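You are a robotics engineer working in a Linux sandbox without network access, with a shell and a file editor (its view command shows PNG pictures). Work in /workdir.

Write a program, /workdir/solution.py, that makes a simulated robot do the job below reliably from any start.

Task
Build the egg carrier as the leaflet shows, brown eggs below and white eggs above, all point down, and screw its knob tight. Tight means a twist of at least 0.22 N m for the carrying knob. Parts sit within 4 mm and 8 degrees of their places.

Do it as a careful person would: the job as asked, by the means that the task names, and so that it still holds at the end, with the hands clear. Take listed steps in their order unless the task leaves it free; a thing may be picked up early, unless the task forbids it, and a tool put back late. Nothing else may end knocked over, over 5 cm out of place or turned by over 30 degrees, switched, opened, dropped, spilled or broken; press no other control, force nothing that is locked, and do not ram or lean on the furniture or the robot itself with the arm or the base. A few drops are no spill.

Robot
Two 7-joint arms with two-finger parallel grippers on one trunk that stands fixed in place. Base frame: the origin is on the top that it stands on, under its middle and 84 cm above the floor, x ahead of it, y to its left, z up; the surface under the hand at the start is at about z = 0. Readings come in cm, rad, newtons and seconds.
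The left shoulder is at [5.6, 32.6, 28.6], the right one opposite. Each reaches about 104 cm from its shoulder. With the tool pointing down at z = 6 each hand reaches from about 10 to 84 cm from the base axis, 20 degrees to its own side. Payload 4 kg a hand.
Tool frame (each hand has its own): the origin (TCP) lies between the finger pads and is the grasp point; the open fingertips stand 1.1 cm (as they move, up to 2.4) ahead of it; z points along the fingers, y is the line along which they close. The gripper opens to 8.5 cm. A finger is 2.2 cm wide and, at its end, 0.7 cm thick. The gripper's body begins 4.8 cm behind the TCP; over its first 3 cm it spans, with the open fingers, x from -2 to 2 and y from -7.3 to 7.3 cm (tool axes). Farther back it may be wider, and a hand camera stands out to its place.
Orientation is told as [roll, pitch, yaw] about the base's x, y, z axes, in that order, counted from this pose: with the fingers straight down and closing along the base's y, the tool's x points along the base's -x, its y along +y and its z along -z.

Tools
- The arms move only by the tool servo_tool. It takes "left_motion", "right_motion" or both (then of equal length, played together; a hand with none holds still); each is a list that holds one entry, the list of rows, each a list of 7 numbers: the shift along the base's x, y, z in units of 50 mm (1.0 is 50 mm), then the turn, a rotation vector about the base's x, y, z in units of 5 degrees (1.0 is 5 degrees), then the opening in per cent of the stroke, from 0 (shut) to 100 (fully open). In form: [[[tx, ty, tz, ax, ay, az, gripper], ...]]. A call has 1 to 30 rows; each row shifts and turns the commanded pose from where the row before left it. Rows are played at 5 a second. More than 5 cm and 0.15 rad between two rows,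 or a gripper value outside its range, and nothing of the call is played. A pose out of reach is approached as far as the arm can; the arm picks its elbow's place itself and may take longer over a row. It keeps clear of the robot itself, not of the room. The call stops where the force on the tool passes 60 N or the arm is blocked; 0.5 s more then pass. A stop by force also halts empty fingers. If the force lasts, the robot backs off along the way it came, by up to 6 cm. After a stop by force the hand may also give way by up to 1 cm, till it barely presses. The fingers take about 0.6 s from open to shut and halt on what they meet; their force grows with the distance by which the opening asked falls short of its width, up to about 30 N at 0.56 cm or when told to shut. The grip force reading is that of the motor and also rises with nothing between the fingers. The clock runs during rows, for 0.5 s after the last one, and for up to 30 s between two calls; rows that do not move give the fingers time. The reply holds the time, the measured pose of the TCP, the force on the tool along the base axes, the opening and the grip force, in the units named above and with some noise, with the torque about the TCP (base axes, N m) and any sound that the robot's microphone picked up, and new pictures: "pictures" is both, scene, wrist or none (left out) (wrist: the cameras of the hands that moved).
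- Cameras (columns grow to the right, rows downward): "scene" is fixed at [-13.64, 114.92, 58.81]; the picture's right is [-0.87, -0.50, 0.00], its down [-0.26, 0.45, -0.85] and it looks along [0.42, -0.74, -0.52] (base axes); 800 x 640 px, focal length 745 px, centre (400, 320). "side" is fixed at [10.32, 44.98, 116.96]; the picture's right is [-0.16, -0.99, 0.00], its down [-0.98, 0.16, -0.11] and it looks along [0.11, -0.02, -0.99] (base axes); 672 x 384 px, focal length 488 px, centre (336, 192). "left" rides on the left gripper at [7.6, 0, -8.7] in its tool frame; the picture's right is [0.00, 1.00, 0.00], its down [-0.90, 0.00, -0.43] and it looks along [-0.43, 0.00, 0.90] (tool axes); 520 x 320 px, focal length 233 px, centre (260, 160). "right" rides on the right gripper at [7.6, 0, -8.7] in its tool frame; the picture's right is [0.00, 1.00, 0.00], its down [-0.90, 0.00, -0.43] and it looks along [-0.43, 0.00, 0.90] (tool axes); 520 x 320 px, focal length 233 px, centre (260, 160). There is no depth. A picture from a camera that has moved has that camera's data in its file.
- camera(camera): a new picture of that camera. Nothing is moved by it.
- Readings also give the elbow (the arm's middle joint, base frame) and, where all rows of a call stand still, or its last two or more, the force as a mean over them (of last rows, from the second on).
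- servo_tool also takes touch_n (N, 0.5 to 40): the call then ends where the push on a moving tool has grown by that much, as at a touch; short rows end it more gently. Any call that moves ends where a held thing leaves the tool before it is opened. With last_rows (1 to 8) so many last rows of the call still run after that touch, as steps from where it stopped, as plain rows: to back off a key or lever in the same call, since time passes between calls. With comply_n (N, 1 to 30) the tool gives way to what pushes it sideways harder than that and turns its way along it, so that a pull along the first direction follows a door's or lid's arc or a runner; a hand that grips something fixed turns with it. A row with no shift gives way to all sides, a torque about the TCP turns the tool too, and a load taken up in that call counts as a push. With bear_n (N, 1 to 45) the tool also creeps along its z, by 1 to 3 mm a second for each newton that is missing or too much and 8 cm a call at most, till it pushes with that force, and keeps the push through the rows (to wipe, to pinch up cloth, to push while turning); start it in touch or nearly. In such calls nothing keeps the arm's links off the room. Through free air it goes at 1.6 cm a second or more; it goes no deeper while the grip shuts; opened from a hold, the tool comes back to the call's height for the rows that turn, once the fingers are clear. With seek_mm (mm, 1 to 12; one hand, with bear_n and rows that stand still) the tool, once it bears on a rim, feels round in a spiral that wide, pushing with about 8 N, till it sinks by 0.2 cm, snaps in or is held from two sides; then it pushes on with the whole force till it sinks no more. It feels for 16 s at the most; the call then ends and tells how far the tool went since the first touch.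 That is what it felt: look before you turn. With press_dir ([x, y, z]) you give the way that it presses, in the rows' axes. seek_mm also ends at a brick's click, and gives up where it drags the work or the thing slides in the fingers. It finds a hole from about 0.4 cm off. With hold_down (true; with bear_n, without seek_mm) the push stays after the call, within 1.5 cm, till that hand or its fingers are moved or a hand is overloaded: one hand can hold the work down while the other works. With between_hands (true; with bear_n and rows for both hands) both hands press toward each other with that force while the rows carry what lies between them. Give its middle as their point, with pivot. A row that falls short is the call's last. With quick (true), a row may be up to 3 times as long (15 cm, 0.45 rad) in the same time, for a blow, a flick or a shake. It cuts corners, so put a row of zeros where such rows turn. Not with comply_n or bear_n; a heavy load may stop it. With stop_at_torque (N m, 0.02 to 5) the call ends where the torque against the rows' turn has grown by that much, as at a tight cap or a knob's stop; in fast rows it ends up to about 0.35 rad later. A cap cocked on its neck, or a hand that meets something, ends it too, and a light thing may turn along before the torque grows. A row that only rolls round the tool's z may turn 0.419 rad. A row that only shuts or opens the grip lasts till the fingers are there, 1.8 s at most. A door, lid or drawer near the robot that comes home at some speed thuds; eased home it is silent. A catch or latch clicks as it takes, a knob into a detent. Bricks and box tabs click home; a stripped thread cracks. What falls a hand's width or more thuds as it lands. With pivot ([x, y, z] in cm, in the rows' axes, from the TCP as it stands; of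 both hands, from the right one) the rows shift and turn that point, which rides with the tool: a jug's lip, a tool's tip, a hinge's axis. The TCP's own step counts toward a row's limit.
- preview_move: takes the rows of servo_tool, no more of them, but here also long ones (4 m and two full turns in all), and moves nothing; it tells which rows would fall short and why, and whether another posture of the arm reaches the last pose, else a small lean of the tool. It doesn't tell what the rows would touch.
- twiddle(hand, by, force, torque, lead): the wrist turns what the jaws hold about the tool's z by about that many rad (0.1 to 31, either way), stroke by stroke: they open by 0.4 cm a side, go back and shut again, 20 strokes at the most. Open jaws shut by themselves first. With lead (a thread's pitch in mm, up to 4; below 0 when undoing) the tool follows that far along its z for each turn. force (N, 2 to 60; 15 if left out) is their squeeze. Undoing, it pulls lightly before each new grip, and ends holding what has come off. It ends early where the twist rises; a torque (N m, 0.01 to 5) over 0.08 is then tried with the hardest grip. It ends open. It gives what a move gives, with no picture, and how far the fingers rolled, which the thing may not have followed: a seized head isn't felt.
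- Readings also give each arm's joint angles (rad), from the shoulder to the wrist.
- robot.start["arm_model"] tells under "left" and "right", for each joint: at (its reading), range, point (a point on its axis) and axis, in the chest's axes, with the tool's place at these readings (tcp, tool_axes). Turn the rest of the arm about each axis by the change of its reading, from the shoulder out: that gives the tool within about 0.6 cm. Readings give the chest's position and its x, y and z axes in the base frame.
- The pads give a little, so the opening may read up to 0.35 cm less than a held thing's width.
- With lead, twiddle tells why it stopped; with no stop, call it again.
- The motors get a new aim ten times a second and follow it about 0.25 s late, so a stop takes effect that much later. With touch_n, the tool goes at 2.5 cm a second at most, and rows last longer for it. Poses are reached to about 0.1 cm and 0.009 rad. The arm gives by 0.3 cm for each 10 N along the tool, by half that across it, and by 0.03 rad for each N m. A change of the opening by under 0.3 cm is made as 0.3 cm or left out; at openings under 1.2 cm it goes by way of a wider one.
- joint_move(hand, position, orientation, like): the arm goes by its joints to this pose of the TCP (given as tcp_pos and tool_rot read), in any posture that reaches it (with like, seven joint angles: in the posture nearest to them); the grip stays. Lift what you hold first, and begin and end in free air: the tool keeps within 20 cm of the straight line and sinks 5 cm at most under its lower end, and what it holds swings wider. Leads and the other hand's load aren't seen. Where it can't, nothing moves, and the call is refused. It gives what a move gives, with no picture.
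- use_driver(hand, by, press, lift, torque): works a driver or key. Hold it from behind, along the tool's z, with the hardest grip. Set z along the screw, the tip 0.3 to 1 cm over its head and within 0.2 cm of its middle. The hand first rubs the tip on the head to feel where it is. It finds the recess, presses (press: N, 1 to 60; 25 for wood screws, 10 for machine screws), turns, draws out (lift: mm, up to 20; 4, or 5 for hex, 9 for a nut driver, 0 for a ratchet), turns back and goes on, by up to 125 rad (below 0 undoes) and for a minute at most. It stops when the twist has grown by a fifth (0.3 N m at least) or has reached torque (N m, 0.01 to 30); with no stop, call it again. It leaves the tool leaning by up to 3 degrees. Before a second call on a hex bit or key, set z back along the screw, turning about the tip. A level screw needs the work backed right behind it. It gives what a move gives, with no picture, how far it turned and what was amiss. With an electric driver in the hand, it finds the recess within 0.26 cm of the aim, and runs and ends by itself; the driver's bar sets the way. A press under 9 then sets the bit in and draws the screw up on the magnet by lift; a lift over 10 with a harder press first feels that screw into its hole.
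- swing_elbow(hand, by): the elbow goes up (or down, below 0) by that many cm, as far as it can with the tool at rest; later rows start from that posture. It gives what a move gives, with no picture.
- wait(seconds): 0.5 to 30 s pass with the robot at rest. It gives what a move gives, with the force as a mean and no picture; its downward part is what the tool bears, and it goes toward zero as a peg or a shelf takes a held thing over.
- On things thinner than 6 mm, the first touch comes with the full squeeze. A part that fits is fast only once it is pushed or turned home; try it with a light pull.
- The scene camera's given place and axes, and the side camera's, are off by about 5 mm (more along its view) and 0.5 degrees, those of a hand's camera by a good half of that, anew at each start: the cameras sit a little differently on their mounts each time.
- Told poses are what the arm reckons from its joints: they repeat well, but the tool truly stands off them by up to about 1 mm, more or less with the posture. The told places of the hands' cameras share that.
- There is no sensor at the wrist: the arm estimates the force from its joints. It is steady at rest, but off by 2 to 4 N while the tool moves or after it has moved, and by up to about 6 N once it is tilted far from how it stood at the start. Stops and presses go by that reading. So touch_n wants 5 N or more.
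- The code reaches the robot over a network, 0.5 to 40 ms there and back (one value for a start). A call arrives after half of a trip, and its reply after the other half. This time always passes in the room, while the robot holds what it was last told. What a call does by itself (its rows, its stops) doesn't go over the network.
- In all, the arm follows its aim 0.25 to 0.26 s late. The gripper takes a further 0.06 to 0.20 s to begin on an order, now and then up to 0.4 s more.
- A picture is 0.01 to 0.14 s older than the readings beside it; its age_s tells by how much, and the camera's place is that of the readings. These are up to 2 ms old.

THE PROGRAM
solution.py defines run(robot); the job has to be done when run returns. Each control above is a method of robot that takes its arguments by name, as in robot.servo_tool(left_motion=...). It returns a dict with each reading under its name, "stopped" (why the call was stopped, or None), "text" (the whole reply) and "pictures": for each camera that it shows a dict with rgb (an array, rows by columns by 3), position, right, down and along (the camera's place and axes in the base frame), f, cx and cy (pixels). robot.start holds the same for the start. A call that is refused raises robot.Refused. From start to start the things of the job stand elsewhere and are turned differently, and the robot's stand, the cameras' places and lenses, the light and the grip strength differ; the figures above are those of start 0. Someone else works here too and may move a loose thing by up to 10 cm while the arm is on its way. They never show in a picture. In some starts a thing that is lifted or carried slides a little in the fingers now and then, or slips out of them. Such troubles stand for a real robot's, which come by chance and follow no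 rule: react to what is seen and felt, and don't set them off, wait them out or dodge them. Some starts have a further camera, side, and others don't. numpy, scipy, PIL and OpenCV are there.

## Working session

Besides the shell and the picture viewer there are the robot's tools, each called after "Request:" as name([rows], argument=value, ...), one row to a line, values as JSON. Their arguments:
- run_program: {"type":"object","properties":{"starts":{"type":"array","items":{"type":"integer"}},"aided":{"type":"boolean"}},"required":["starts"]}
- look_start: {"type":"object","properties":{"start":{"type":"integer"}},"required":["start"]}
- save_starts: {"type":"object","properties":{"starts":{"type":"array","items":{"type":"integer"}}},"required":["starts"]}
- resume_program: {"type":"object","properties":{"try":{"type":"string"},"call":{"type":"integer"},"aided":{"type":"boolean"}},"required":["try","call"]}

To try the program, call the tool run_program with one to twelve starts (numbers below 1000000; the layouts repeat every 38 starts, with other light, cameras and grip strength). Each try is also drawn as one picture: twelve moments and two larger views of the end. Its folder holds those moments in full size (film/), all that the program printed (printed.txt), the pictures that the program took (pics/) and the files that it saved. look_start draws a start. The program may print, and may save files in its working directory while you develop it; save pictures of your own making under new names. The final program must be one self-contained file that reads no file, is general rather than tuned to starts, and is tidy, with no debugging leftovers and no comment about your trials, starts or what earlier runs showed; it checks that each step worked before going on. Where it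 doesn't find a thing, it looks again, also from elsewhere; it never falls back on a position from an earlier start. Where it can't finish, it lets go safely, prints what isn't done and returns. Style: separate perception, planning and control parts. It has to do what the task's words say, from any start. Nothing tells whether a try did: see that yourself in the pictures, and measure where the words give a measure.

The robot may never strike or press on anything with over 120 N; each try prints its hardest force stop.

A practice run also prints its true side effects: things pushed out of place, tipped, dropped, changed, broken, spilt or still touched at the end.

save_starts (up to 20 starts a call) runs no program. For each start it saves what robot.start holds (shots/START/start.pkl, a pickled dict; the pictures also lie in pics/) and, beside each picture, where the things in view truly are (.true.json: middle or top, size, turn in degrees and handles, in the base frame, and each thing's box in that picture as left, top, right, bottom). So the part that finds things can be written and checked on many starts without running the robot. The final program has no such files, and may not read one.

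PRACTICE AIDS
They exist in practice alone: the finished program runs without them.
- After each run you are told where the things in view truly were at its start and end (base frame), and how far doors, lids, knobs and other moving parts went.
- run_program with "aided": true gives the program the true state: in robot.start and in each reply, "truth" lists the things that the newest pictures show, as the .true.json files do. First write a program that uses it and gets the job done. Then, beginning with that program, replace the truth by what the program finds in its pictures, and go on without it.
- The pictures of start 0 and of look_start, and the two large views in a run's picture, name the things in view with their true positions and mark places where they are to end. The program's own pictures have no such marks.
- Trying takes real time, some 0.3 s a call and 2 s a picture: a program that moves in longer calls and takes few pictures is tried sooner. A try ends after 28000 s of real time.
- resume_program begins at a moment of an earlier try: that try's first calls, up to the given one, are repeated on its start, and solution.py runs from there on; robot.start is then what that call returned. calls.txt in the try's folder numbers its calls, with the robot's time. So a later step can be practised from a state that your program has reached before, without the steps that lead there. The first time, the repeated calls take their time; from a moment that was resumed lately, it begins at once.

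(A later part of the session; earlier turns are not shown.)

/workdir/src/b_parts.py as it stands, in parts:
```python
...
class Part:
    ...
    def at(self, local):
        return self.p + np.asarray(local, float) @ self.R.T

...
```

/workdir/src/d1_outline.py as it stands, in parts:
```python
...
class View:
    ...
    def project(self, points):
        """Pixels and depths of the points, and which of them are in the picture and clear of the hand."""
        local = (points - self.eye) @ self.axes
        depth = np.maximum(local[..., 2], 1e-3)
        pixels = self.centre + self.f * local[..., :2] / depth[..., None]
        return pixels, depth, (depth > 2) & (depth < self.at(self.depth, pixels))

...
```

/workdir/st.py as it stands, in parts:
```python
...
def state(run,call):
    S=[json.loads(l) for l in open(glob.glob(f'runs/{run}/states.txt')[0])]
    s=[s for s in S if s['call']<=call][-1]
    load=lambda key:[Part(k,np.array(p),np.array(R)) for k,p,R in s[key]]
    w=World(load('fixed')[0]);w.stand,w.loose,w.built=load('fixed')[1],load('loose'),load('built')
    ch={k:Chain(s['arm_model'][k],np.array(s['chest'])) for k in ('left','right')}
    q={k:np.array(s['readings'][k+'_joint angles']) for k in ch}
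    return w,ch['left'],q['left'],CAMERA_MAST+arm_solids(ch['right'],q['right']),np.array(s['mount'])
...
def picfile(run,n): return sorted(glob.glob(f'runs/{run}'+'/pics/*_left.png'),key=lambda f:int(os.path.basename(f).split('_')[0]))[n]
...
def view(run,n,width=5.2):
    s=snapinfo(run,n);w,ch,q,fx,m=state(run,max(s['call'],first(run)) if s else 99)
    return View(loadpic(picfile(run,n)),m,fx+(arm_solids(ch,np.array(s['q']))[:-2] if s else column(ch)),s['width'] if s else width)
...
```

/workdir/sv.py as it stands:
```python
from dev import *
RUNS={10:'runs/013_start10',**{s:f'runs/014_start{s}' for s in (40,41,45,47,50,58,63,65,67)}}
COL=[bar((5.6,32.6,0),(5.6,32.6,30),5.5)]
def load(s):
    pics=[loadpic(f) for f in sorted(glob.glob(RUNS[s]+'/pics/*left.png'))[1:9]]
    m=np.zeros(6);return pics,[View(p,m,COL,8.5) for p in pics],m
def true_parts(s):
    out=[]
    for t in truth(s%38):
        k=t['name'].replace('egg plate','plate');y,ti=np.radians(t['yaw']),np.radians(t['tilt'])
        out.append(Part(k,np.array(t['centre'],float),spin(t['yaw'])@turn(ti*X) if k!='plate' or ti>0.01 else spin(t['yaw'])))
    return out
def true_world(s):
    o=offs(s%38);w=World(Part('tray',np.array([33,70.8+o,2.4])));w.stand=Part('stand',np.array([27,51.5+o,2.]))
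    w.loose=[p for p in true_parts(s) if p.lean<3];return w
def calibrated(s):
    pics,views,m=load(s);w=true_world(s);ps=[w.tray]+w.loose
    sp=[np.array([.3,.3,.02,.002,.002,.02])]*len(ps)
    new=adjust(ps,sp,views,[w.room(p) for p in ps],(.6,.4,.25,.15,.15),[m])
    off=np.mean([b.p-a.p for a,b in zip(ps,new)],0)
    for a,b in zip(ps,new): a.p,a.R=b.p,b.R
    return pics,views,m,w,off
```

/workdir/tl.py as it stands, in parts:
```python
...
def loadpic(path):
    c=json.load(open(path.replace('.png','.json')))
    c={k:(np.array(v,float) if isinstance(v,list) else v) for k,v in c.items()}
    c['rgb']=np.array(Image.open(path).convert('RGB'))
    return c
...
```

```bash
cd /workdir && sed -n 1,32p runs/025_start228/log.txt | cut -c1-170; cat > t50.py <<'EOF'
from st import *
run='025_start228';ims=[]
w,ch,q,fx,m=state(run,99)
for target in (np.array([23.9,13.4,3.2]),np.array([46.4,51.1,4.2])):
    row=[]
    for n in range(1,11):
        v=view(run,n);px,d,ok=v.project(target[None])
        if ok[0]:
            rgb=loadpic(picfile(run,n))['rgb'];u,y=px[0].astype(int)
            im=np.pad(rgb,((40,40),(40,40),(0,0)))[y:y+80,u:u+80];row.append(cv2.resize(im,None,fx=3,fy=3,interpolation=cv2.INTER_CUBIC));print(n,v.at(v.hsv,px)[0],d)
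    ims.append(np.hstack((row+[row[0]*0]*6)[:6]))
cv2.imwrite('view/a.png',np.vstack(ims)[...,::-1])
EOF
python t50.py
```

```text
[0 p0 t0 c1] tray [(0.39, array([32.39, 71.1 ,  2.4 ])), (0.49, array([33.05, 71.16,  2.4 ])), (0.55, array([33.12, 70.85,  2.39]))]
[54 p8 t92 c6] fixtures [32.68 71.05  2.44] 0.45 (array([26.75, 51.79,  2.  ]), np.float64(0.7652932674392111))
[63 p10 t109 c40] mount [-0.32 -0.16  0.29 -0.21  0.05  0.11] missing ['knob']
[63 p10 t109 c40]     tray [32.99 70.94  2.45] lean 0.2 0.64
[63 p10 t109 c40]     stand [27.01 51.58  1.97] lean 0.1 0.86
[63 p10 t109 c40]     plate [38.54 16.59  2.45] lean 0.1 yaw 30.0 (err [ 0.04  0.09 -0.05] true 0 yaw 30.0) 0.87
[63 p10 t109 c40]     plate [26.54 -6.6   2.48] lean 0.3 yaw 2.5 (err [ 0.04  0.1  -0.02] true 0 yaw 3.0) 0.83
[63 p10 t109 c40]     lid [31.91 37.41  2.48] lean 0.0 yaw 8.4 0.81
[63 p10 t109 c40]     brown egg [ 9.3  72.7   2.36] lean 118.3 (err [0.   0.1  0.06] true 114) 0.81
[63 p10 t109 c40]     brown egg [29.99 70.93  4.66] lean 0.1 (err [-0.01  0.13  0.06] true 0) 0.72
[63 p10 t109 c40]     brown egg [29.99 76.96  4.64] lean 0.0 (err [-0.01  0.16  0.04] true 0) 0.69
[63 p10 t109 c40]     brown egg [23.98 64.9   4.66] lean 0.1 (err [-0.02  0.1   0.06] true 0) 0.67
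[63 p10 t109 c40]     brown egg [29.99 64.91  4.68] lean 0.0 (err [-0.01  0.11  0.08] true 0) 0.68
[63 p10 t109 c40]     brown egg [23.96 76.93  4.67] lean 0.1 (err [-0.04  0.13  0.07] true 0) 0.68
[63 p10 t109 c40]     white egg [35.97 76.95  4.67] lean 0.1 (err [-0.03  0.15  0.07] true 0) 0.9
[63 p10 t109 c40]     white egg [41.96 70.93  4.69] lean 0.2 (err [-0.04  0.13  0.09] true 0) 0.86
[63 p10 t109 c40]     white egg [35.96 64.92  4.7 ] lean 0.1 (err [-0.04  0.12  0.1 ] true 0) 0.9
[63 p10 t109 c40]     white egg [37.8  50.91  4.25] lean 0.0 (err [-0.    0.11  0.05] true 0) 0.77
[63 p10 t109 c40]     white egg [41.98 76.96  4.68] lean 0.1 (err [-0.02  0.16  0.08] true 0) 0.87
[63 p10 t109 c40]     white egg [24.3  13.37  2.91] lean 149.0 0.7
[63 p10 t109 c40]     long spacer [36.28 58.62  3.49] lean 0.1 (err [-0.02  0.12 -0.01] true 0) 0.75
[63 p10 t109 c40]     long spacer [27.29 22.78  3.47] lean 0.0 0.71
[63 p10 t109 c40]     short spacer [15.57 44.    0.99] lean 90.0 (err [-0.03  0.1  -0.01] true 90) 0.64
[63 p10 t109 c40] == PLACE short spacer [27.01 51.58  3.57]
[73 p13 t150 c41]   examined short spacer [15.56 43.98  0.96] lean 90.0 (err [-0.04  0.08 -0.04] true 90) was [15.57 44.    0.99] 90.02 presence 0.72 misfit 0.33
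[73 p13 t150 c58]   options [8.61]
[73 p13 t150 c58]   take short spacer [15.56 43.98  0.96] lean 90.0 (err [-0.04  0.08 -0.04] true 90) 2 to goal
[77 p14 t173 c59]   locate short spacer [15.66 44.02  1.  ] lean 90.0 (err [ 0.06  0.12 -0.  ] true 90) moved [0.1  0.04 0.04] presence 0.73
[80 p15 t179 c59]   locate short spacer [15.87 44.01  1.  ] lean 90.0 (err [ 0.27  0.11 -0.  ] true 90) moved [0.28 0.02 0.02] presence 0.66
[81 p15 t180 c59]   gripped 1.99 tool lean 29.79 q [-0.89  0.83 -0.67  2.37  0.84  0.85 -0.56]
[90 p16 t195 c59]   in hand short spacer [27.02 51.57 23.25] lean 0.2 (err [ 0.02 -0.03 -0.25] true 179) slid [-0.17  0.02  0.08] [ 0.  0. -0.] presence 0.73 misfit 0.26 
[90 p16 t195 c59]   stand 0.59
3 [228.19   0.06   0.32] [36.68]
4 [218.42   0.05   0.29] [28.97]
5 [236.77   0.03   0.23] [34.23]
6 [223.97   0.05   0.23] [41.48]
7 [216.65   0.1    0.16] [51.92]
9 [208.95   0.06   0.14] [38.33]
10 [210.97   0.08   0.09] [36.07]
1 [23.07  0.05  0.56] [46.74]
2 [39.21  0.05  0.72] [39.98]
7 [36.7   0.05  0.71] [52.05]
9 [36.77  0.08  0.74] [37.51]
```

View /workdir/view/a.png

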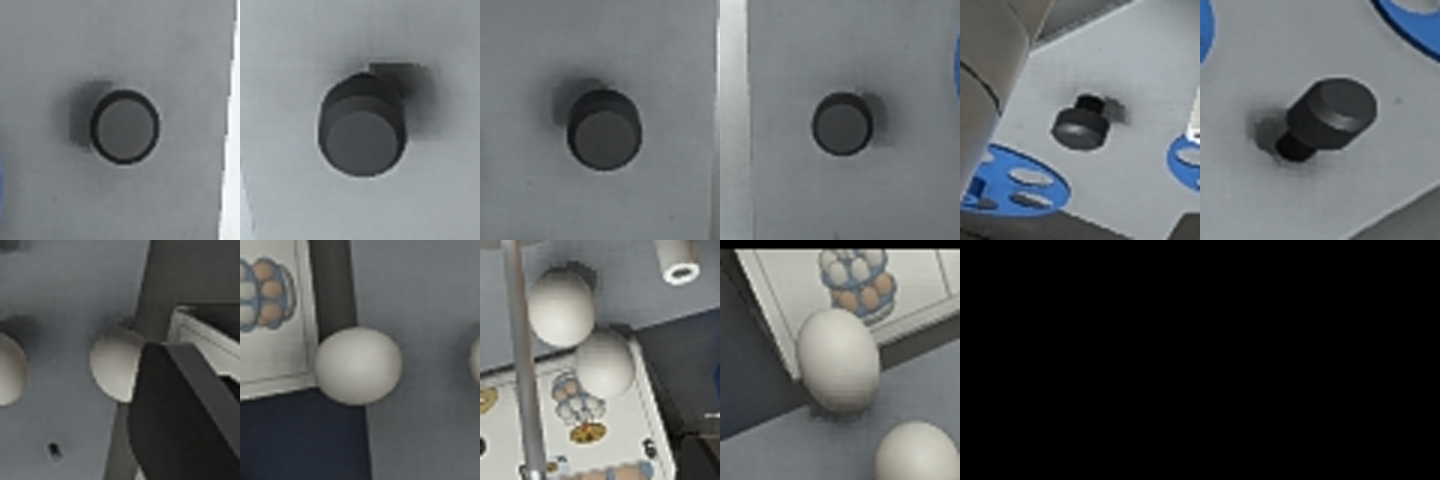

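```bash
cd /workdir && ls && wc -l src/*.py && cat src/e2_grasp.py
```

```text
__pycache__
base_x.py
col_t.py
dev.py
drift.npy
ed.py
eggs.py
eggs2.py
exp
final.py
jm.npy
kin_t.py
lint.py
log.txt
meas.py
meas1.py
meas2.py
mk.sh
mv.py
near.py
odd.sh
ov_t.py
p1.py
p2.py
p3.py
p4.py
p5.py
p6.py
p7.py
pics
room2.py
room3.py
room_t.py
rs.py
runs
shots
solution.py
src
src_bak1
src_bak2
src_bak3
src_bak4
src_bak5
src_bak6
st.py
start0
sv.py
t1.py
t10.py
t11.py
t12.py
t13.py
t14.py
t15.py
t16.py
t17.py
t18.py
t19.py
t2.py
t20.py
t21.py
t22.py
t23.py
t24.py
t25.py
t26.py
t27.py
t28.py
t29.py
t3.py
t30.pkl
t30.py
t31.npy
t31.py
t32.py
t33.py
t34.py
t35.py
t36.pkl
t36.py
t37.pkl
t37.py
t38.py
t39.py
t4.py
t40.py
t41.py
t42.py
t43.py
t44.py
t45.py
t46.py
t47.py
t48.py
t49.py
t5.py
t50.py
t6.py
t7.py
t8.py
t9.py
tl.py
tools_truth.py
view
    69 src/a_head.py
    28 src/a_log.py
   344 src/b_parts.py
   178 src/c_robot.py
   304 src/d1_outline.py
   172 src/d2_find.py
   137 src/d3_track.py
   205 src/e1_space.py
   262 src/e2_grasp.py
   152 src/f_arm.py
   251 src/g_rig.py
   211 src/h_hand.py
   165 src/i_job.py
  2478 total
# =============================================================================
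# Planning: grasps
# =============================================================================

RISE = 7.0              # the hand comes straight down from this far over a grasp
OVER_POST = 1.5         # and a part that goes on the post from this far over its top
STEEPEST = 70.0         # the most that the tool leans from the vertical, in degrees
GRASP_SWIVELS = (-95, -75, -50, -25, 0, 25, 50, 75, 95)


@dataclass
class Grips:
    """Ways to hold a part, in the part's frame: tool orientations R (t, 3, 3) and, for each of them,
    tool positions p (t, n, 3) with their costs (t, n).  The fingers then stand the width apart."""
    R: np.ndarray
    p: np.ndarray
    cost: np.ndarray
    width: float

    @staticmethod
    def of(held, width):
        """The one grip by which a part, given in the tool frame, is held."""
        return Grips(held.R.T[None], -(held.p @ held.R)[None, None], np.zeros((1, 1)), width)

    def only(self, allowed):
        return replace(self, cost=np.where(allowed, self.cost, np.inf))


@cache
def square_grips(kind):
    """Grips that close squarely across the part's axis; they differ in tilt and in where the pads lie."""
    width, low, high = SHAPES[kind].grip
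    holed, span = SHAPES[kind].hole_ring, 90 if kind.endswith("spacer") else 180
    tilt, phase = grid(np.arange(-60, 61, 7.5), (0, 15, 30, 45)) if holed else grid(np.arange(-span, span, 7.5), (0,))
    R = tool_axes(phase, tilt)
    if low == high:
        aside, height = grid((-0.45, -0.2, 0, 0.2, 0.45), (low, low + 0.25))
    else:
        pitch = 0.165 if kind == "short spacer" else 0.33
        aside, height = grid(np.arange(-0.66, 0.67, pitch), np.arange(high + 0.1, max(low, -0.2), -pitch))
    middle = aside[:, None] * (spin(phase) @ X)[:, None] + height[:, None] * UP
    p = middle - (finger_tip(width) - 0.9) * R[:, None, :, 2]
    x, _, z = np.moveaxis((np.linspace(low, high, 24)[:, None] * UP - p[:, :, None]) @ R[:, None], -1, 0)
    inside = np.minimum(1.1 - np.abs(x), finger_tip(width) - z)
    hold = 2 * inside.max(-1) if low == high else (high - low) * (inside > 0.05).mean(-1)
    return Grips(R, p, np.where(hold > 0.95, 1.5 / np.maximum(hold, 0.95), np.inf), width)


@cache
def skew_grips(kind, skew):
    """Grips on an egg that close askew to its axis by so many degrees: enough to get it out of a corner."""
    shape, (side, tilt) = SHAPES[kind], grid((-1, 1), np.arange(-180, 180, 10))
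    width = 2 * np.hypot(shape.radius * np.cos(np.radians(skew)), shape.half_height * np.sin(np.radians(skew)))
    R = turn(np.radians(skew * side)[:, None] * X) @ tool_axes(0 * tilt, tilt)
    p = 0.15 * UP - (finger_tip(width) - np.array([[1.2], [0.85]])) * R[:, None, :, 2]
    return Grips(R, p, np.tile([1.5, 2.0], (len(R), 1)) + skew / 90, width)


def twins(part, pitch):
    """The orientations in which a part looks the same as in its own, so many degrees apart if it is round."""
    if part.shape.hole_ring:
        return part.R @ spin(np.arange(0, 360, 60))
    level = spin(np.degrees(np.arctan2(part.axis[1], part.axis[0]))) @ turn(np.radians(part.lean) * Y)
    turns = (level if part.lean > 15 else upright_to(part.axis)) @ spin(np.arange(0, 360, pitch))
    return np.vstack([turns, turns @ upright_to(-UP)]) if part.is_spacer else turns


@dataclass
class Grasp:
    """A tool pose at a part, with the posture from which the hand comes down to it, so far above."""
    p: np.ndarray
    R: np.ndarray
    q: np.ndarray
    rise: float
    width: float
    opening: float

    def following(self, start, end, with_holes=False):
        """This grasp moved along with a part from one pose to another.  A turn about the part's own
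        axis counts only where its holes are to be followed."""
        Q = end.R @ start.R.T if with_holes else start.R @ upright_to(end.axis @ start.R) @ start.R.T
        return replace(self, p=end.p + Q @ (self.p - start.p), R=Q @ self.R)

    def near(self, other):
        return length(self.p - other.p) < 0.35 and length(turn_between(self.R, other.R)) < 0.07


def crowding(gap, ample):
    """The cost of a gap that is less than ample."""
    share = gap / ample
    return 0.6 / np.maximum(share, 0.12) - 0.6 + 12 * np.maximum(0.12 - share, 0)


class Reach:
    """What it costs an arm to hold a part in one pose, for each grip and each twin of the pose.  The
    hand, opened by the play, has to clear the space on its way down and up.  A plan keeps a reserve
    of room, which the grip that the hand really has may use up."""

    def __init__(self, space, now, part, grips, play, rise):
        self.chain, self.width, self.rise = space.chain, grips.width, rise
        self.reserve = 1.0 if grips.cost.size > 1 else 0.0
        self.opening = grips.width + play
        frames = twins(part, 15 if self.reserve else 5)
        self.R = frames @ grips.R[:, None]
        self.p = part.p + np.einsum("sij,tnj->tnsi", frames, grips.p)
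        lean = angle(self.R[..., 2], -UP)
        steepness = (lean / 70) ** 2 + np.maximum(lean - 55, 0) / 10
        steepness[lean >= STEEPEST + 10 * (1 - self.reserve)] = np.inf
        self.costs = grips.cost[..., None] + steepness[:, None]
        self.q = np.zeros((*lean.shape, 7))
        self._rate_hand(space)
        self._rate_arm(space, now)

    def _rate_hand(self, space):
        pads = finger_pads(self.opening) + (0, 0, finger_tip(self.width) - finger_tip(self.opening), 0)
        body = hand_balls(self.opening)
        for balls, least, ample, lifts in ((pads, 0.1, 0.6, (0, 0.45, 1.3, 2.6)), (body[:44], 0.12, 1.0, (0, 1.5, 4)),
                                           (body[44:], 0.45, 2.0, (0, 3.5, self.rise))):
            gap, least = np.full(self.costs.shape, ample), least - 0.25 * (1 - self.reserve)
            for lift in lifts:
                t, _, s = index = np.nonzero(np.isfinite(self.costs) & (gap > least))
                there = space.hand_gap(self.p[index] + lift * UP, self.R[t, s], balls, ample)
                gap[index] = np.minimum(gap[index], there)
            self.costs += np.where(gap > least, crowding(gap, ample), np.inf)

    def _rate_arm(self, space, now):
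        t, s = np.nonzero(np.isfinite(self.costs).any(1))
        p, R = self.p[t, self.costs[t, :, s].argmin(1), s], self.R[t, s]
        index, q = self.chain.postures(p + self.rise * UP, R, GRASP_SWIVELS, slack=0.06)
        best = np.full(self.q.shape[:2], np.inf)
        if len(q):
            _, gap, slack = space.follow(q, [(p[index] + share * self.rise * UP, R[index]) for share in (0.5, 0.0)])
            possible = (gap > 0.1 + 0.4 * self.reserve) & (slack > 0.04 + 0.05 * self.reserve)
            cost = (0.3 * joint_distance(q, now) + 0.5 * awkwardness(self.chain, q) + crowding(gap, 3.0)
                    + 8 * np.maximum(0.25 - slack, 0) + np.where(possible, 0, np.inf))
            order = np.argsort(-cost)
            best[t[index[order]], s[index[order]]] = cost[order]
            self.q[t[index[order]], s[index[order]]] = q[order]
        self.costs += best[:, None]

    @property
    def cost(self):
        """The cost of each grip."""
        return self.costs.min(2)

    def grasps(self, extra=0.0, count=4):
        """The cheapest grasps, each with another orientation; extra is a further cost for each grip."""
        costs = self.costs + np.asarray(extra)[..., None]
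        for t, s in np.transpose(np.unravel_index(np.argsort(costs.min(1), axis=None)[:count], self.q.shape[:2])):
            n = np.argmin(costs[t, :, s])
            if np.isfinite(costs[t, n, s]):
                p, R = self.p[t, n, s], self.R[t, s]
                (q,), _ = self.chain.track(self.q[t, s][None], p + self.rise * UP, R)
                yield Grasp(p, R, q, self.rise, self.width, self.opening)


class Planner:
    """Plans how an arm, now in a given posture, gets a part to a goal: at once, or by way of
    stages where it sets the part down to take it anew.  fixtures are the solids beyond the world's."""

    GOOD_ENOUGH, STAGE_COST = 7.5, 2.0

    def __init__(self, world, chain, now, fixtures, part):
        self.world, self.chain, self.now, self.part = world, chain, now, part
        self.solids = world.solids([part]) + fixtures

    def reach(self, pose, grips, placing):
        space = Space(self.chain, self.solids + ([] if placing else pose.solids()))
        play = (0.55 if placing else 0.9) if pose.is_egg else (0.8 if placing else 1.3)
        bottom = pose.p[2] - pose.drop()
        rise = max(RISE, LOW_LAYER + 1 - bottom)
        if self.world.on_post(pose):
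            rise = max(self.world.post_top + OVER_POST - bottom, 0 if placing else 4.5)
        return Reach(space, self.now, pose, grips, play, rise)

    def in_place(self):
        """The grasps by which the part can be held where it is."""
        return list(self.reach(self.part, square_grips(self.part.kind), False).grasps())

    def from_above(self):
        """The grasps that have the tool in line with the part's axis."""
        grips = square_grips(self.part.kind)
        in_line = (angle(grips.R[:, :, 2], -UP) < 1)[:, None] & (length(grips.p[..., :2]) < 0.01)
        return list(self.reach(self.part, grips.only(in_line), False).grasps())

    def refuge(self, grips):
        """The stage on which the part, held like that, is best set down; None if there is none."""
        costs = [(self.reach(stage, grips, True).cost.min() + stage.lean / 30, stage) for stage in self.stages()]
        cost, stage = min(costs, key=lambda pair: pair[0])
        return stage if np.isfinite(cost) else None

    def transfer(self, goal):
        """The grasps to try on the part, and the pose to which it then goes; no grasps if there is no way."""
        grips = square_grips(goal.kind)
        final = self.reach(goal, grips, True).cost
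        start = self.reach(self.part, grips.only(np.isfinite(final)), False)
        options = [((start.cost + final).min(), start, final, goal)]
        if options[0][0] > self.GOOD_ENOUGH and np.isfinite(final).any():
            stages = self.stages()
            costs = np.array([self.reach(stage, grips, False).cost for stage in stages])
            onward = (costs + final).min((1, 2)) + self.STAGE_COST
            onward = np.minimum(onward, ((costs[:, None] + costs).min((2, 3)) + onward).min(1) + self.STAGE_COST)
            for skew in range(0, 91 if goal.is_egg else 1, 15):
                held = skew_grips(goal.kind, skew) if skew else grips
                start = self.reach(self.part, held, False)
                for stage, cost, rest in sorted(zip(stages, costs, onward), key=lambda stop: stop[2]):
                    if start.cost.min() + rest + 1.5 < min(option[0] for option in options) and not self._is_at(stage):
                        cost = self.reach(stage, held.only(np.isfinite(start.cost)), True).cost if skew else cost
                        options.append(((start.cost + cost).min() + rest, start, cost, stage))
        log('  options', np.array(sorted(o[0] for o in options)[:4]))  # DEV
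        total, start, extra, target = min(options, key=lambda option: option[0])
        return list(start.grasps(extra)) if np.isfinite(total) else [], target

    def _is_at(self, pose):
        apart = angle(pose.axis, self.part.axis)
        return length(pose.p - self.part.p) < 3 and (apart < 25 or (pose.is_spacer and apart > 155))

    def free_spots(self):
        """A few free spots on the mat, well apart; the best is the freest that is within easy reach."""
        world = self.world
        spots = world.spots(1.5)
        spots = spots[world.floor(spots) == MAT_TOP]
        edge = np.min(world.kitchen.mat.half[:2] - np.abs(spots - world.kitchen.mat.p)[:, :2], 1)
        things = Obstacles([solid for solid in self.solids if solid.p[2] + solid.half[2] > MAT_TOP + 0.1])
        free = np.minimum(things.clearance(spots[:, None] + UP, np.zeros(1), 16.0), edge + 1) - self.part.shape.radius
        far = length((spots - self.chain.base)[:, :2])
        under_shelf = np.maximum((spots - world.kitchen.origin)[:, 0] - 5, 0)
        merit = np.minimum(free, 5) - 0.1 * np.abs(far - 42) - 0.15 * under_shelf - 0.02 * length(spots - world.stand.p)
        chosen = []
        for k in np.argsort(-merit):
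            if not chosen or (len(chosen) < 3 and free[k] > 2.5 and length(spots[k] - chosen).min() > 14):
                chosen.append(spots[k])
        return chosen

    def stages(self):
        """Poses in which the part can be set down: on the mat, or in the tray."""
        world, part, kind = self.world, self.part, self.part.kind
        turns = [] if part.is_egg else [part.R if part.lean < 3 else np.eye(3)]
        if part.is_egg or part.lean > 15 and not part.shape.hole_ring:
            leans = [90] if not part.is_egg else [EGG_LYING] + [part.lean] * int(EGG_LYING + 10 < part.lean < 125)
            turns += [spin(heading) @ turn(np.radians(lean) * Y) for lean in leans
                      for heading in range(0, 180 if part.is_spacer else 360, 60)]
        poses = [Part(kind, spot + Part(kind, spot, R).drop() * UP, R) for spot in self.free_spots() for R in turns]
        if part.is_egg:
            seats = world.tray.holes() + EGG_SEAT * UP
            others = np.array([other.p for other in world.parts() if other is not part and other is not world.tray])
            apart = np.sort(length(seats[:, None] - others), 1)
            order = np.argsort(-np.minimum(apart[:, :3], 9).sum(1))
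            poses += [Part(kind, seats[k]) for k in order if apart[k, 0] > 4.5][:4]
        return poses

    def hole_order(self, plate):
        """The plate's holes in opposite pairs, which keep it level; those hardest to reach come first,
        while they have no neighbours."""
        eggs = [Part(self.part.kind, hole + EGG_SEAT * UP) for hole in plate.holes()]
        bare, costs = self.solids, []
        for egg in eggs:
            self.solids = bare + [solid for other in eggs if other is not egg for solid in other.solids()]
            costs.append(self.reach(egg, square_grips(egg.kind), True).cost.min())
        self.solids = bare
        pairs = sorted(range(3), key=lambda k: -max(costs[k], costs[k + 3]))
        return [k for pair in pairs for k in (pair, pair + 3)]
```

```bash
cd /workdir && cat src/h_hand.py
```

```text
# =============================================================================
# Control: picking up and putting down
# =============================================================================

TIGHT, KNOB_TORQUE = 0.3, 0.45      # N m: the least twist that counts, and the one asked for
KNOB_LEAD = 1.25                    # mm a turn
POST_SHOULDER = 1.8                 # the post widens this far under its top


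class Handler:
    """Picks parts up and puts them down.  stroke is the grasp to which the hand has come down, if any."""

    def __init__(self, rig, scout):
        self.rig, self.scout, self.arm = rig, scout, rig.arm
        self.stroke = None

    def withdraw(self):
        """Goes straight up to where the hand came down from; an empty hand opens first."""
        arm, grasp = self.arm, self.stroke
        if grasp:
            if arm.held is None and arm.asked < grasp.opening - 0.3:
                arm.fingers(grasp.opening)
            for _ in range(3):
                if arm.line(arm.aim[0] * (1, 1, 0) + (grasp.p[2] + grasp.rise) * UP, step=1.5):
                    break
            self.stroke = None

    def pick(self, part, grasps):
        """Lifts a loose part by one of the grasps.  Tells whether the arm got to one."""
        if not self._take_hold(part, grasps):
            return False
        self.withdraw()
        return True

    def put(self, target):
        """Sets the held part down in the target pose.  Tells whether it let go of it there."""
        self.stroke = grasp = self._hover(target)
        if grasp is None:
            return False
        self.arm.line(grasp.p + (grasp.rise - 0.7) * UP, grasp.R, step=0.7)
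        done = self._thread(grasp, target) if self.rig.world.on_post(target) else self._set_down(grasp, target)
        if done:
            self.arm.release(grasp.opening)
            self.rig.views = []
        self.withdraw()
        return done

    def put_aside(self):
        """Sets the held part down where it can be taken anew, and returns its pose there."""
        arm = self.arm
        stage = self.rig.planner(arm.held.moved(arm.p, arm.R)).refuge(Grips.of(arm.held, arm.width))
        log('  aside', stage and tell(stage))  # DEV
        if stage and self.put(stage):
            return stage
        raise Lost(self._put_anywhere())

    def tighten(self, knob):
        """Screws down the knob that stands on the post's thread.  Tells whether it got tight."""
        arm = self.arm
        if not self._take_hold(knob, self.rig.planner(knob).from_above()):
            return False
        arm.lower(0.25, 0.25, step=0.15, touch=6)
        log('  knob on', arm.p - knob.p)  # DEV
        tight = any(arm.twiddle(12.5, KNOB_TORQUE, KNOB_LEAD) >= TIGHT for _ in range(6))
        self.withdraw()
        return tight

    def turn_back(self, tier):
        """Turns a plate to the leaflet's direction by one of its eggs, which stays in its hole."""
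        for egg in tier[1:]:
            if self._take_hold(egg, self.rig.planner(egg).in_place()):
                self.rig.world.built.append(egg)
                self._turn_round_post(tier, -tier[0].hole_turn)
                self.arm.release(self.stroke.opening)
                self.withdraw()
                return

    def _take_hold(self, part, grasps):
        """Comes down on a part and grips it.  Tells whether the arm got to one of the grasps."""
        rig, arm, world = self.rig, self.arm, self.rig.world
        number = rig.travel(grasp.q for grasp in grasps)
        if number is None:
            return False
        planned, view = replace(part), rig.snap()
        if part in world.riding_on(world.tray):
            self.scout.follow(world.tray, [view])
        seen = locate(part, view, rig.room(part), world)
        neighbours = [other for other in world.loose if other is not part and length(other.p - part.p) < 11]
        if self.scout.drop_stale(neighbours, [view]):
            raise Lost(part.p)
        world.forget(part)
        if seen is None:
            raise Lost(part.p)
        self.stroke = grasp = grasps[number].following(planned, seen)
        arm.asked = grasp.opening
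        arm.line(grasp.p + (grasp.rise - 1) * UP, grasp.R)
        if arm.lower(grasp.rise - 1, 2.5, step=0.35) > 0.2:
            raise Lost(part.p)
        still = locate(seen, rig.snap(), rig.room(), world)
        if still is None or not alike(still, seen) or not arm.grip(seen, grasp.width):
            log('  MISSED', arm.width)  # DEV
            raise Lost(seen.p)
        log('  gripped', arm.width, 'tool lean', angle(arm.R[:, 2], -UP), 'q', arm.q)  # DEV
        arm.held, rig.views = squeezed(seen.seen_from(arm.p, arm.R), not part.is_egg), []
        return True

    def _put_anywhere(self):
        """Sets the held part down on a free spot, however it lies in the fingers.  Returns the spot."""
        rig, arm = self.rig, self.arm
        spot = rig.planner(arm.held).free_spots()[0]
        R = tool_axes(*grid(np.arange(0, 360, 30), np.arange(-60, 61, 15)))
        depth = -(carried(arm.body(), 0 * R[:, 0], R)[..., 2] - arm.body()[:, 3]).min(1)
        p = spot - (R @ arm.held.p) * (1, 1, 0) + (LOW_LAYER + 1.5 + depth[:, None]) * UP
        askew = np.abs(angle(R @ arm.held.axis, UP) - EGG_LYING * arm.held.is_egg)
        rig.travel(good_postures(rig.space(arm), arm.q, p, R, depth + R[:, 2] @ arm.held.p + askew / 30, arm.body()))
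        lowest = (carried(arm.body(), arm.p[None], arm.R[None])[0, :, 2] - arm.body()[:, 3]).min()
        drop = lowest - rig.world.floor(arm.p)
        self.stroke = Grasp(arm.p - drop * UP, arm.R, arm.q, drop, arm.width, arm.width + 1.5)
        arm.lower(drop + 1.0, 2.5)
        arm.release(self.stroke.opening)
        self.withdraw()
        return arm.p

    def _see_held(self, view):
        """Notes how the held part lies in the fingers.  Tells whether the picture shows that."""
        arm = self.arm
        held = in_hand(arm.held, arm.p, arm.R, view, self.rig.world.room())
        arm.held = held or arm.held
        return held is not None

    def _hover(self, target):
        """Brings the held part over the target.  Returns the grasp that sets it there, or None."""
        rig, arm, world = self.rig, self.arm, self.rig.world
        for _ in range(4):
            grasps = list(rig.planner(target).reach(target, Grips.of(arm.held, arm.width), True).grasps())
            number = rig.travel(grasp.q for grasp in grasps)
            if number is None:
                log('  no grasp at target', len(grasps))  # DEV
                return None
            planned, view = grasps[number], rig.snap()
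            goal = arm.held.moved(planned.p, planned.R)
            if not self._see_held(view) or (world.in_carrier(target) and not self.scout.sees_stand(view)):
                return None
            if world.over_plate(target):
                tier = world.tier()
                turned = turn_on_post(tier, [view], [rig.room(part) for part in tier])
                world.turn_round_post(tier + [target, goal], turned)
            grasp = planned.following(arm.held.moved(planned.p, planned.R), goal, bool(target.shape.hole_ring))
            if grasp.near(planned):
                break
        log('  hover tool lean', angle(grasp.R[:, 2], -UP), 'q', arm.q)  # DEV
        return grasp

    def _set_down(self, grasp, target):
        """Lowers the part into a hole or onto the mat.  An egg turns its plate to the leaflet's direction."""
        arm, world = self.arm, self.rig.world
        left = arm.lower(arm.aim[0][2] - grasp.p[2], 1.3, step=0.2, touch=6)
        if not world.over_plate(target):
            return left < 1.0
        if left < 0.35:
            self._turn_round_post(world.tier() + [target], -world.tier()[0].hole_turn)
        return left < 0.35

    def _turn_round_post(self, parts, degrees):
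        """Turns the hand, and these parts with it, round the post, as far as the arm has room for that."""
        rig, arm = self.rig, self.arm
        space = Space(arm.chain, rig.world.solids(rig.world.built + [rig.world.stand]) + rig.fixtures(arm))
        (p, R), post, q, poses = arm.aim, rig.world.stand.p, arm.q[None], []
        steps = round(abs(degrees) / 1.5)
        for Q in spin(np.arange(1, steps + 1) * degrees / max(steps, 1)) if steps else ():
            pose = post + Q @ (p - post), Q @ R
            q, gap, slack = space.follow(q, [pose])
            gap = np.minimum(gap, space.hand_gap(pose[0][None], pose[1][None], hand_body(arm.width)))
            if gap[0] < 0.4 or slack[0] < 0.03:
                break
            poses.append(pose)
        if poses:
            arm.play(poses, touch_n=8)
            log('  turned', degrees, 'got', np.degrees(turn_between(R, arm.aim[1])[2]))  # DEV
            rig.world.turn_round_post(parts, np.degrees(turn_between(R, arm.aim[1])[2]))

    def _enter(self, height):
        """Lowers the held part onto the post till the tool is at that height, feeling for the hole where
        it sticks.  A tool that has strayed far in that has the part beside the post."""
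        arm, start = self.arm, self.arm.p
        for _ in range(3):
            if arm.p[2] < height + 0.1 or arm.lower(arm.aim[0][2] - height, 4.0, touch=6) < 0.1:
                return True
            arm.seek()
            if length((arm.p - start)[:2]) > 0.75:
                log('  STRAYED', arm.p - start)  # DEV
                return False
        return arm.p[2] < height + 0.1

    def _thread(self, grasp, target):
        """Slides the part down the post onto the stack, its holes in the leaflet's direction."""
        arm, seat = self.arm, grasp.p[2]
        if not self._enter(seat + max(grasp.rise - OVER_POST - POST_SHOULDER - 0.5, 0.22)):
            return False
        if arm.p[2] > seat + 0.8:
            arm.line(arm.aim[0] * (1, 1, 0) + (seat + 0.6) * UP, step=0.8, comply_n=3)
        held = arm.held.moved(arm.p, arm.R)
        on_post = Part(held.kind, target.p * (1, 1, 0) + held.p * UP, upright_to(held.axis).T @ held.R)
        part = as_built(on_post, [self.rig.snap()], self.rig.world.room())
        if part:
            seat = arm.p[2] - np.clip(part.p[2] - target.p[2], -0.3, 2.0)
            if target.shape.hole_ring:
                self._turn_round_post([], -part.hole_turn)
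        left = arm.lower(arm.aim[0][2] - seat + 0.8, 2.5, step=0.15, touch=6)
        log('  seated', left - 0.8, 'tool off plan', arm.p - grasp.p)  # DEV
        return 0 < left < 1.35
```

```bash
cd /workdir && cat src/i_job.py
```

```text
# =============================================================================
# The job
# =============================================================================

class Job:
    """Goes through the leaflet's steps, and checks each before the next."""

    ATTEMPTS = 10

    def __init__(self, robot):
        self.rig = Rig(robot)
        self.scout = Scout(self.rig)
        self.handler = Handler(self.rig, self.scout)

    @property
    def world(self):
        return self.rig.world

    def build(self):
        if RESUME: restore(self)  # DEV
        else:  # DEV
            self.scout.survey()  # DEV
        #KEEP self.scout.survey()
        for kind, _ in groupby(BILL):
            if RESUME and resumed_past(self, kind): continue  # DEV
            if kind.endswith("egg"):
                self.fill_plate(kind)
            elif kind == "knob":
                self.screw_on()
            else:
                self.place(self.world.next_on_post(kind))
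        self.rig.look_round(self.world.built[-3:], 26, 2)  # DEV
        for part in self.world.built: as_built(part, self.rig.views, self.rig.room(part))  # DEV
        self.rig.rest(self.rig.arm)

    def fill_plate(self, kind):
        """Puts an egg in each hole of the uppermost plate, till all of them are seen to sit well."""
        world, plate = self.world, self.world.tier()[0]
        order = self.rig.planner(Part(kind, plate.p)).hole_order(plate)
        for rounds_left in (3, 2, 1, 0):
            for hole in order:
                goal = Part(kind, plate.holes()[hole] + EGG_SEAT * UP)
                if all(length(part.p - goal.p) > 2 for part in world.built):
                    self.place(goal)
            for egg, seen in self.scout.inspect_tier():
                log('  FAULT', egg.p, seen and tell(seen))  # DEV
                world.forget(egg)
                if seen and rounds_left and self.rig.planner(seen).transfer(egg)[0]:
                    world.loose.append(seen)
                elif seen:
                    print(f"A {kind} seems to sit askew, and can't be set right.")
                    world.built.append(egg)
            if len(world.tier()) == 1 + len(order):
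                if abs(plate.hole_turn) < (2.0 if rounds_left else 4.0):
                    return
                self._turn_back(world.tier())
        raise Stuck(f"the {kind}s don't all sit well")

    def _turn_back(self, tier):
        log('== TURN BACK', tier[0].hole_turn)  # DEV
        with suppress(Lost):
            self.handler.turn_back(tier)
        self.handler.withdraw()
        self.world.built += [egg for egg in tier if egg not in self.world.built]

    def screw_on(self):
        """Stands the knob on the post's thread, and turns it down till it is tight on its seat."""
        knob = self.world.next_on_post("knob").shifted(KNOB_THREAD * UP)
        self.place(knob)
        for _ in range(3):
            try:
                if self.handler.tighten(knob) and self._confirm(self.world.next_on_post("knob")):
                    return
                break
            except Lost:
                log('  LOST knob')  # DEV
                self.handler.withdraw()
                self.world.forget(knob)
                if not self._confirm(knob):
                    self.place(knob)
        self.world.forget(knob)
        raise Stuck("the knob isn't tight on its seat")

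    def place(self, goal):
        """Gets a part into its place in the carrier, whatever happens to it on the way."""
        for _ in range(self.ATTEMPTS):
            log('== PLACE', goal.kind, goal.p); checkpoint(self)  # DEV
            try:
                if self._move_toward(goal) and self._confirm(goal):
                    return
            except Lost as loss:
                log('  LOST', loss.place)  # DEV
                self.handler.withdraw()
                if length((loss.place - goal.p)[:2]) < 4 and self.world.missing(goal.kind) and self._confirm(goal):
                    return
                self.scout.find(BILL, loss.place)
        raise Stuck(f"a {goal.kind} couldn't be put in its place")

    def _candidates(self, goal):
        """The loose parts that could go to the goal: one that is there already, then those that stand
        upright, the ones outside the tray first."""
        world = self.world
        return sorted((part for part in world.loose if part.kind == goal.kind),
                      key=lambda part: (length(part.p - goal.p) > 2, part.lean > 15,
                                        world.floor(part.p) > MAT_TOP, length(part.p - goal.p)))

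    def _move_toward(self, goal):
        """Takes a part to the goal, or to a stage on its way there.  Tells whether it went to the goal."""
        if not self._candidates(goal):
            self.scout.find([goal.kind])
        if not self._candidates(goal):
            raise Stuck(f"a {goal.kind} wasn't found")
        for part in self._candidates(goal):
            if part.lean > 3 and not self.world.over_plate(part):
                self.scout.examine(part)
            grasps, target = self.rig.planner(part).transfer(goal)
            log('  take', tell(part), len(grasps), 'to', 'goal' if target is goal else tell(target))  # DEV
            if self.handler.pick(part, grasps):
                break
        else:
            raise Stuck(f"no {goal.kind} can be reached")
        if not any(self.handler.put(target) for _ in range(2)):
            target = self.handler.put_aside()
            goal.take_pose(goal.shifted(self.scout.recheck_stand()))
        if target is not goal:
            self.world.loose.append(target)
            if target.lean <= 3:
                self.scout.examine(target)
        return target is goal

    def _confirm(self, goal):
        """Looks whether the part is in its place, from other sides too if need be, and counts it in if
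        so.  A plate's turn and its eggs' lean are judged later, when it is full."""
        rig, room = self.rig, self.rig.room()
        for look in (lambda: [rig.snap()], lambda: rig.look_round([goal], 16 + goal.shape.radius, 2) or rig.views):
            seen = as_built(goal, look(), room)
            if seen and abs(seen.p[2] - goal.p[2]) < (0.7 if goal.is_egg else 0.33):
                if goal.kind != "lid" or sits_well(seen, goal, 0.7):
                    self.world.built.append(goal)
                    return True
        if seen:
            self.world.loose.append(seen)
        else:
            self.scout.find([goal.kind], goal.p)
        return False

    def give_up(self, reason):
        """Lets go of what the hand holds, clears the work, and tells what is left to do."""
        rig, handler = self.rig, self.handler
        for step in (handler.withdraw, lambda: rig.arm.held and handler.put_aside(), lambda: rig.rest(rig.arm)):
            with suppress(Lost, rig.robot.Refused):
                if self.world:
                    step()
        left = BILL[len(self.world.built):] if self.world else BILL
        print(f"Not finished: {reason}.  Still to be put in: {', '.join(left)}.")


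def run(robot):
    if RESUME: robot.start.setdefault('arm_model', RESUME['arm_model']); robot.start.setdefault('chest position', RESUME['chest']); [robot.start.setdefault(k, v) for k, v in RESUME['readings'].items()]  # DEV
    job = Job(robot)
    try:
        job.build()
    except Exception as reason:     # whatever ends the work, the hand has to let go safely
        import traceback; traceback.print_exc()  # DEV
        job.give_up(reason)
```

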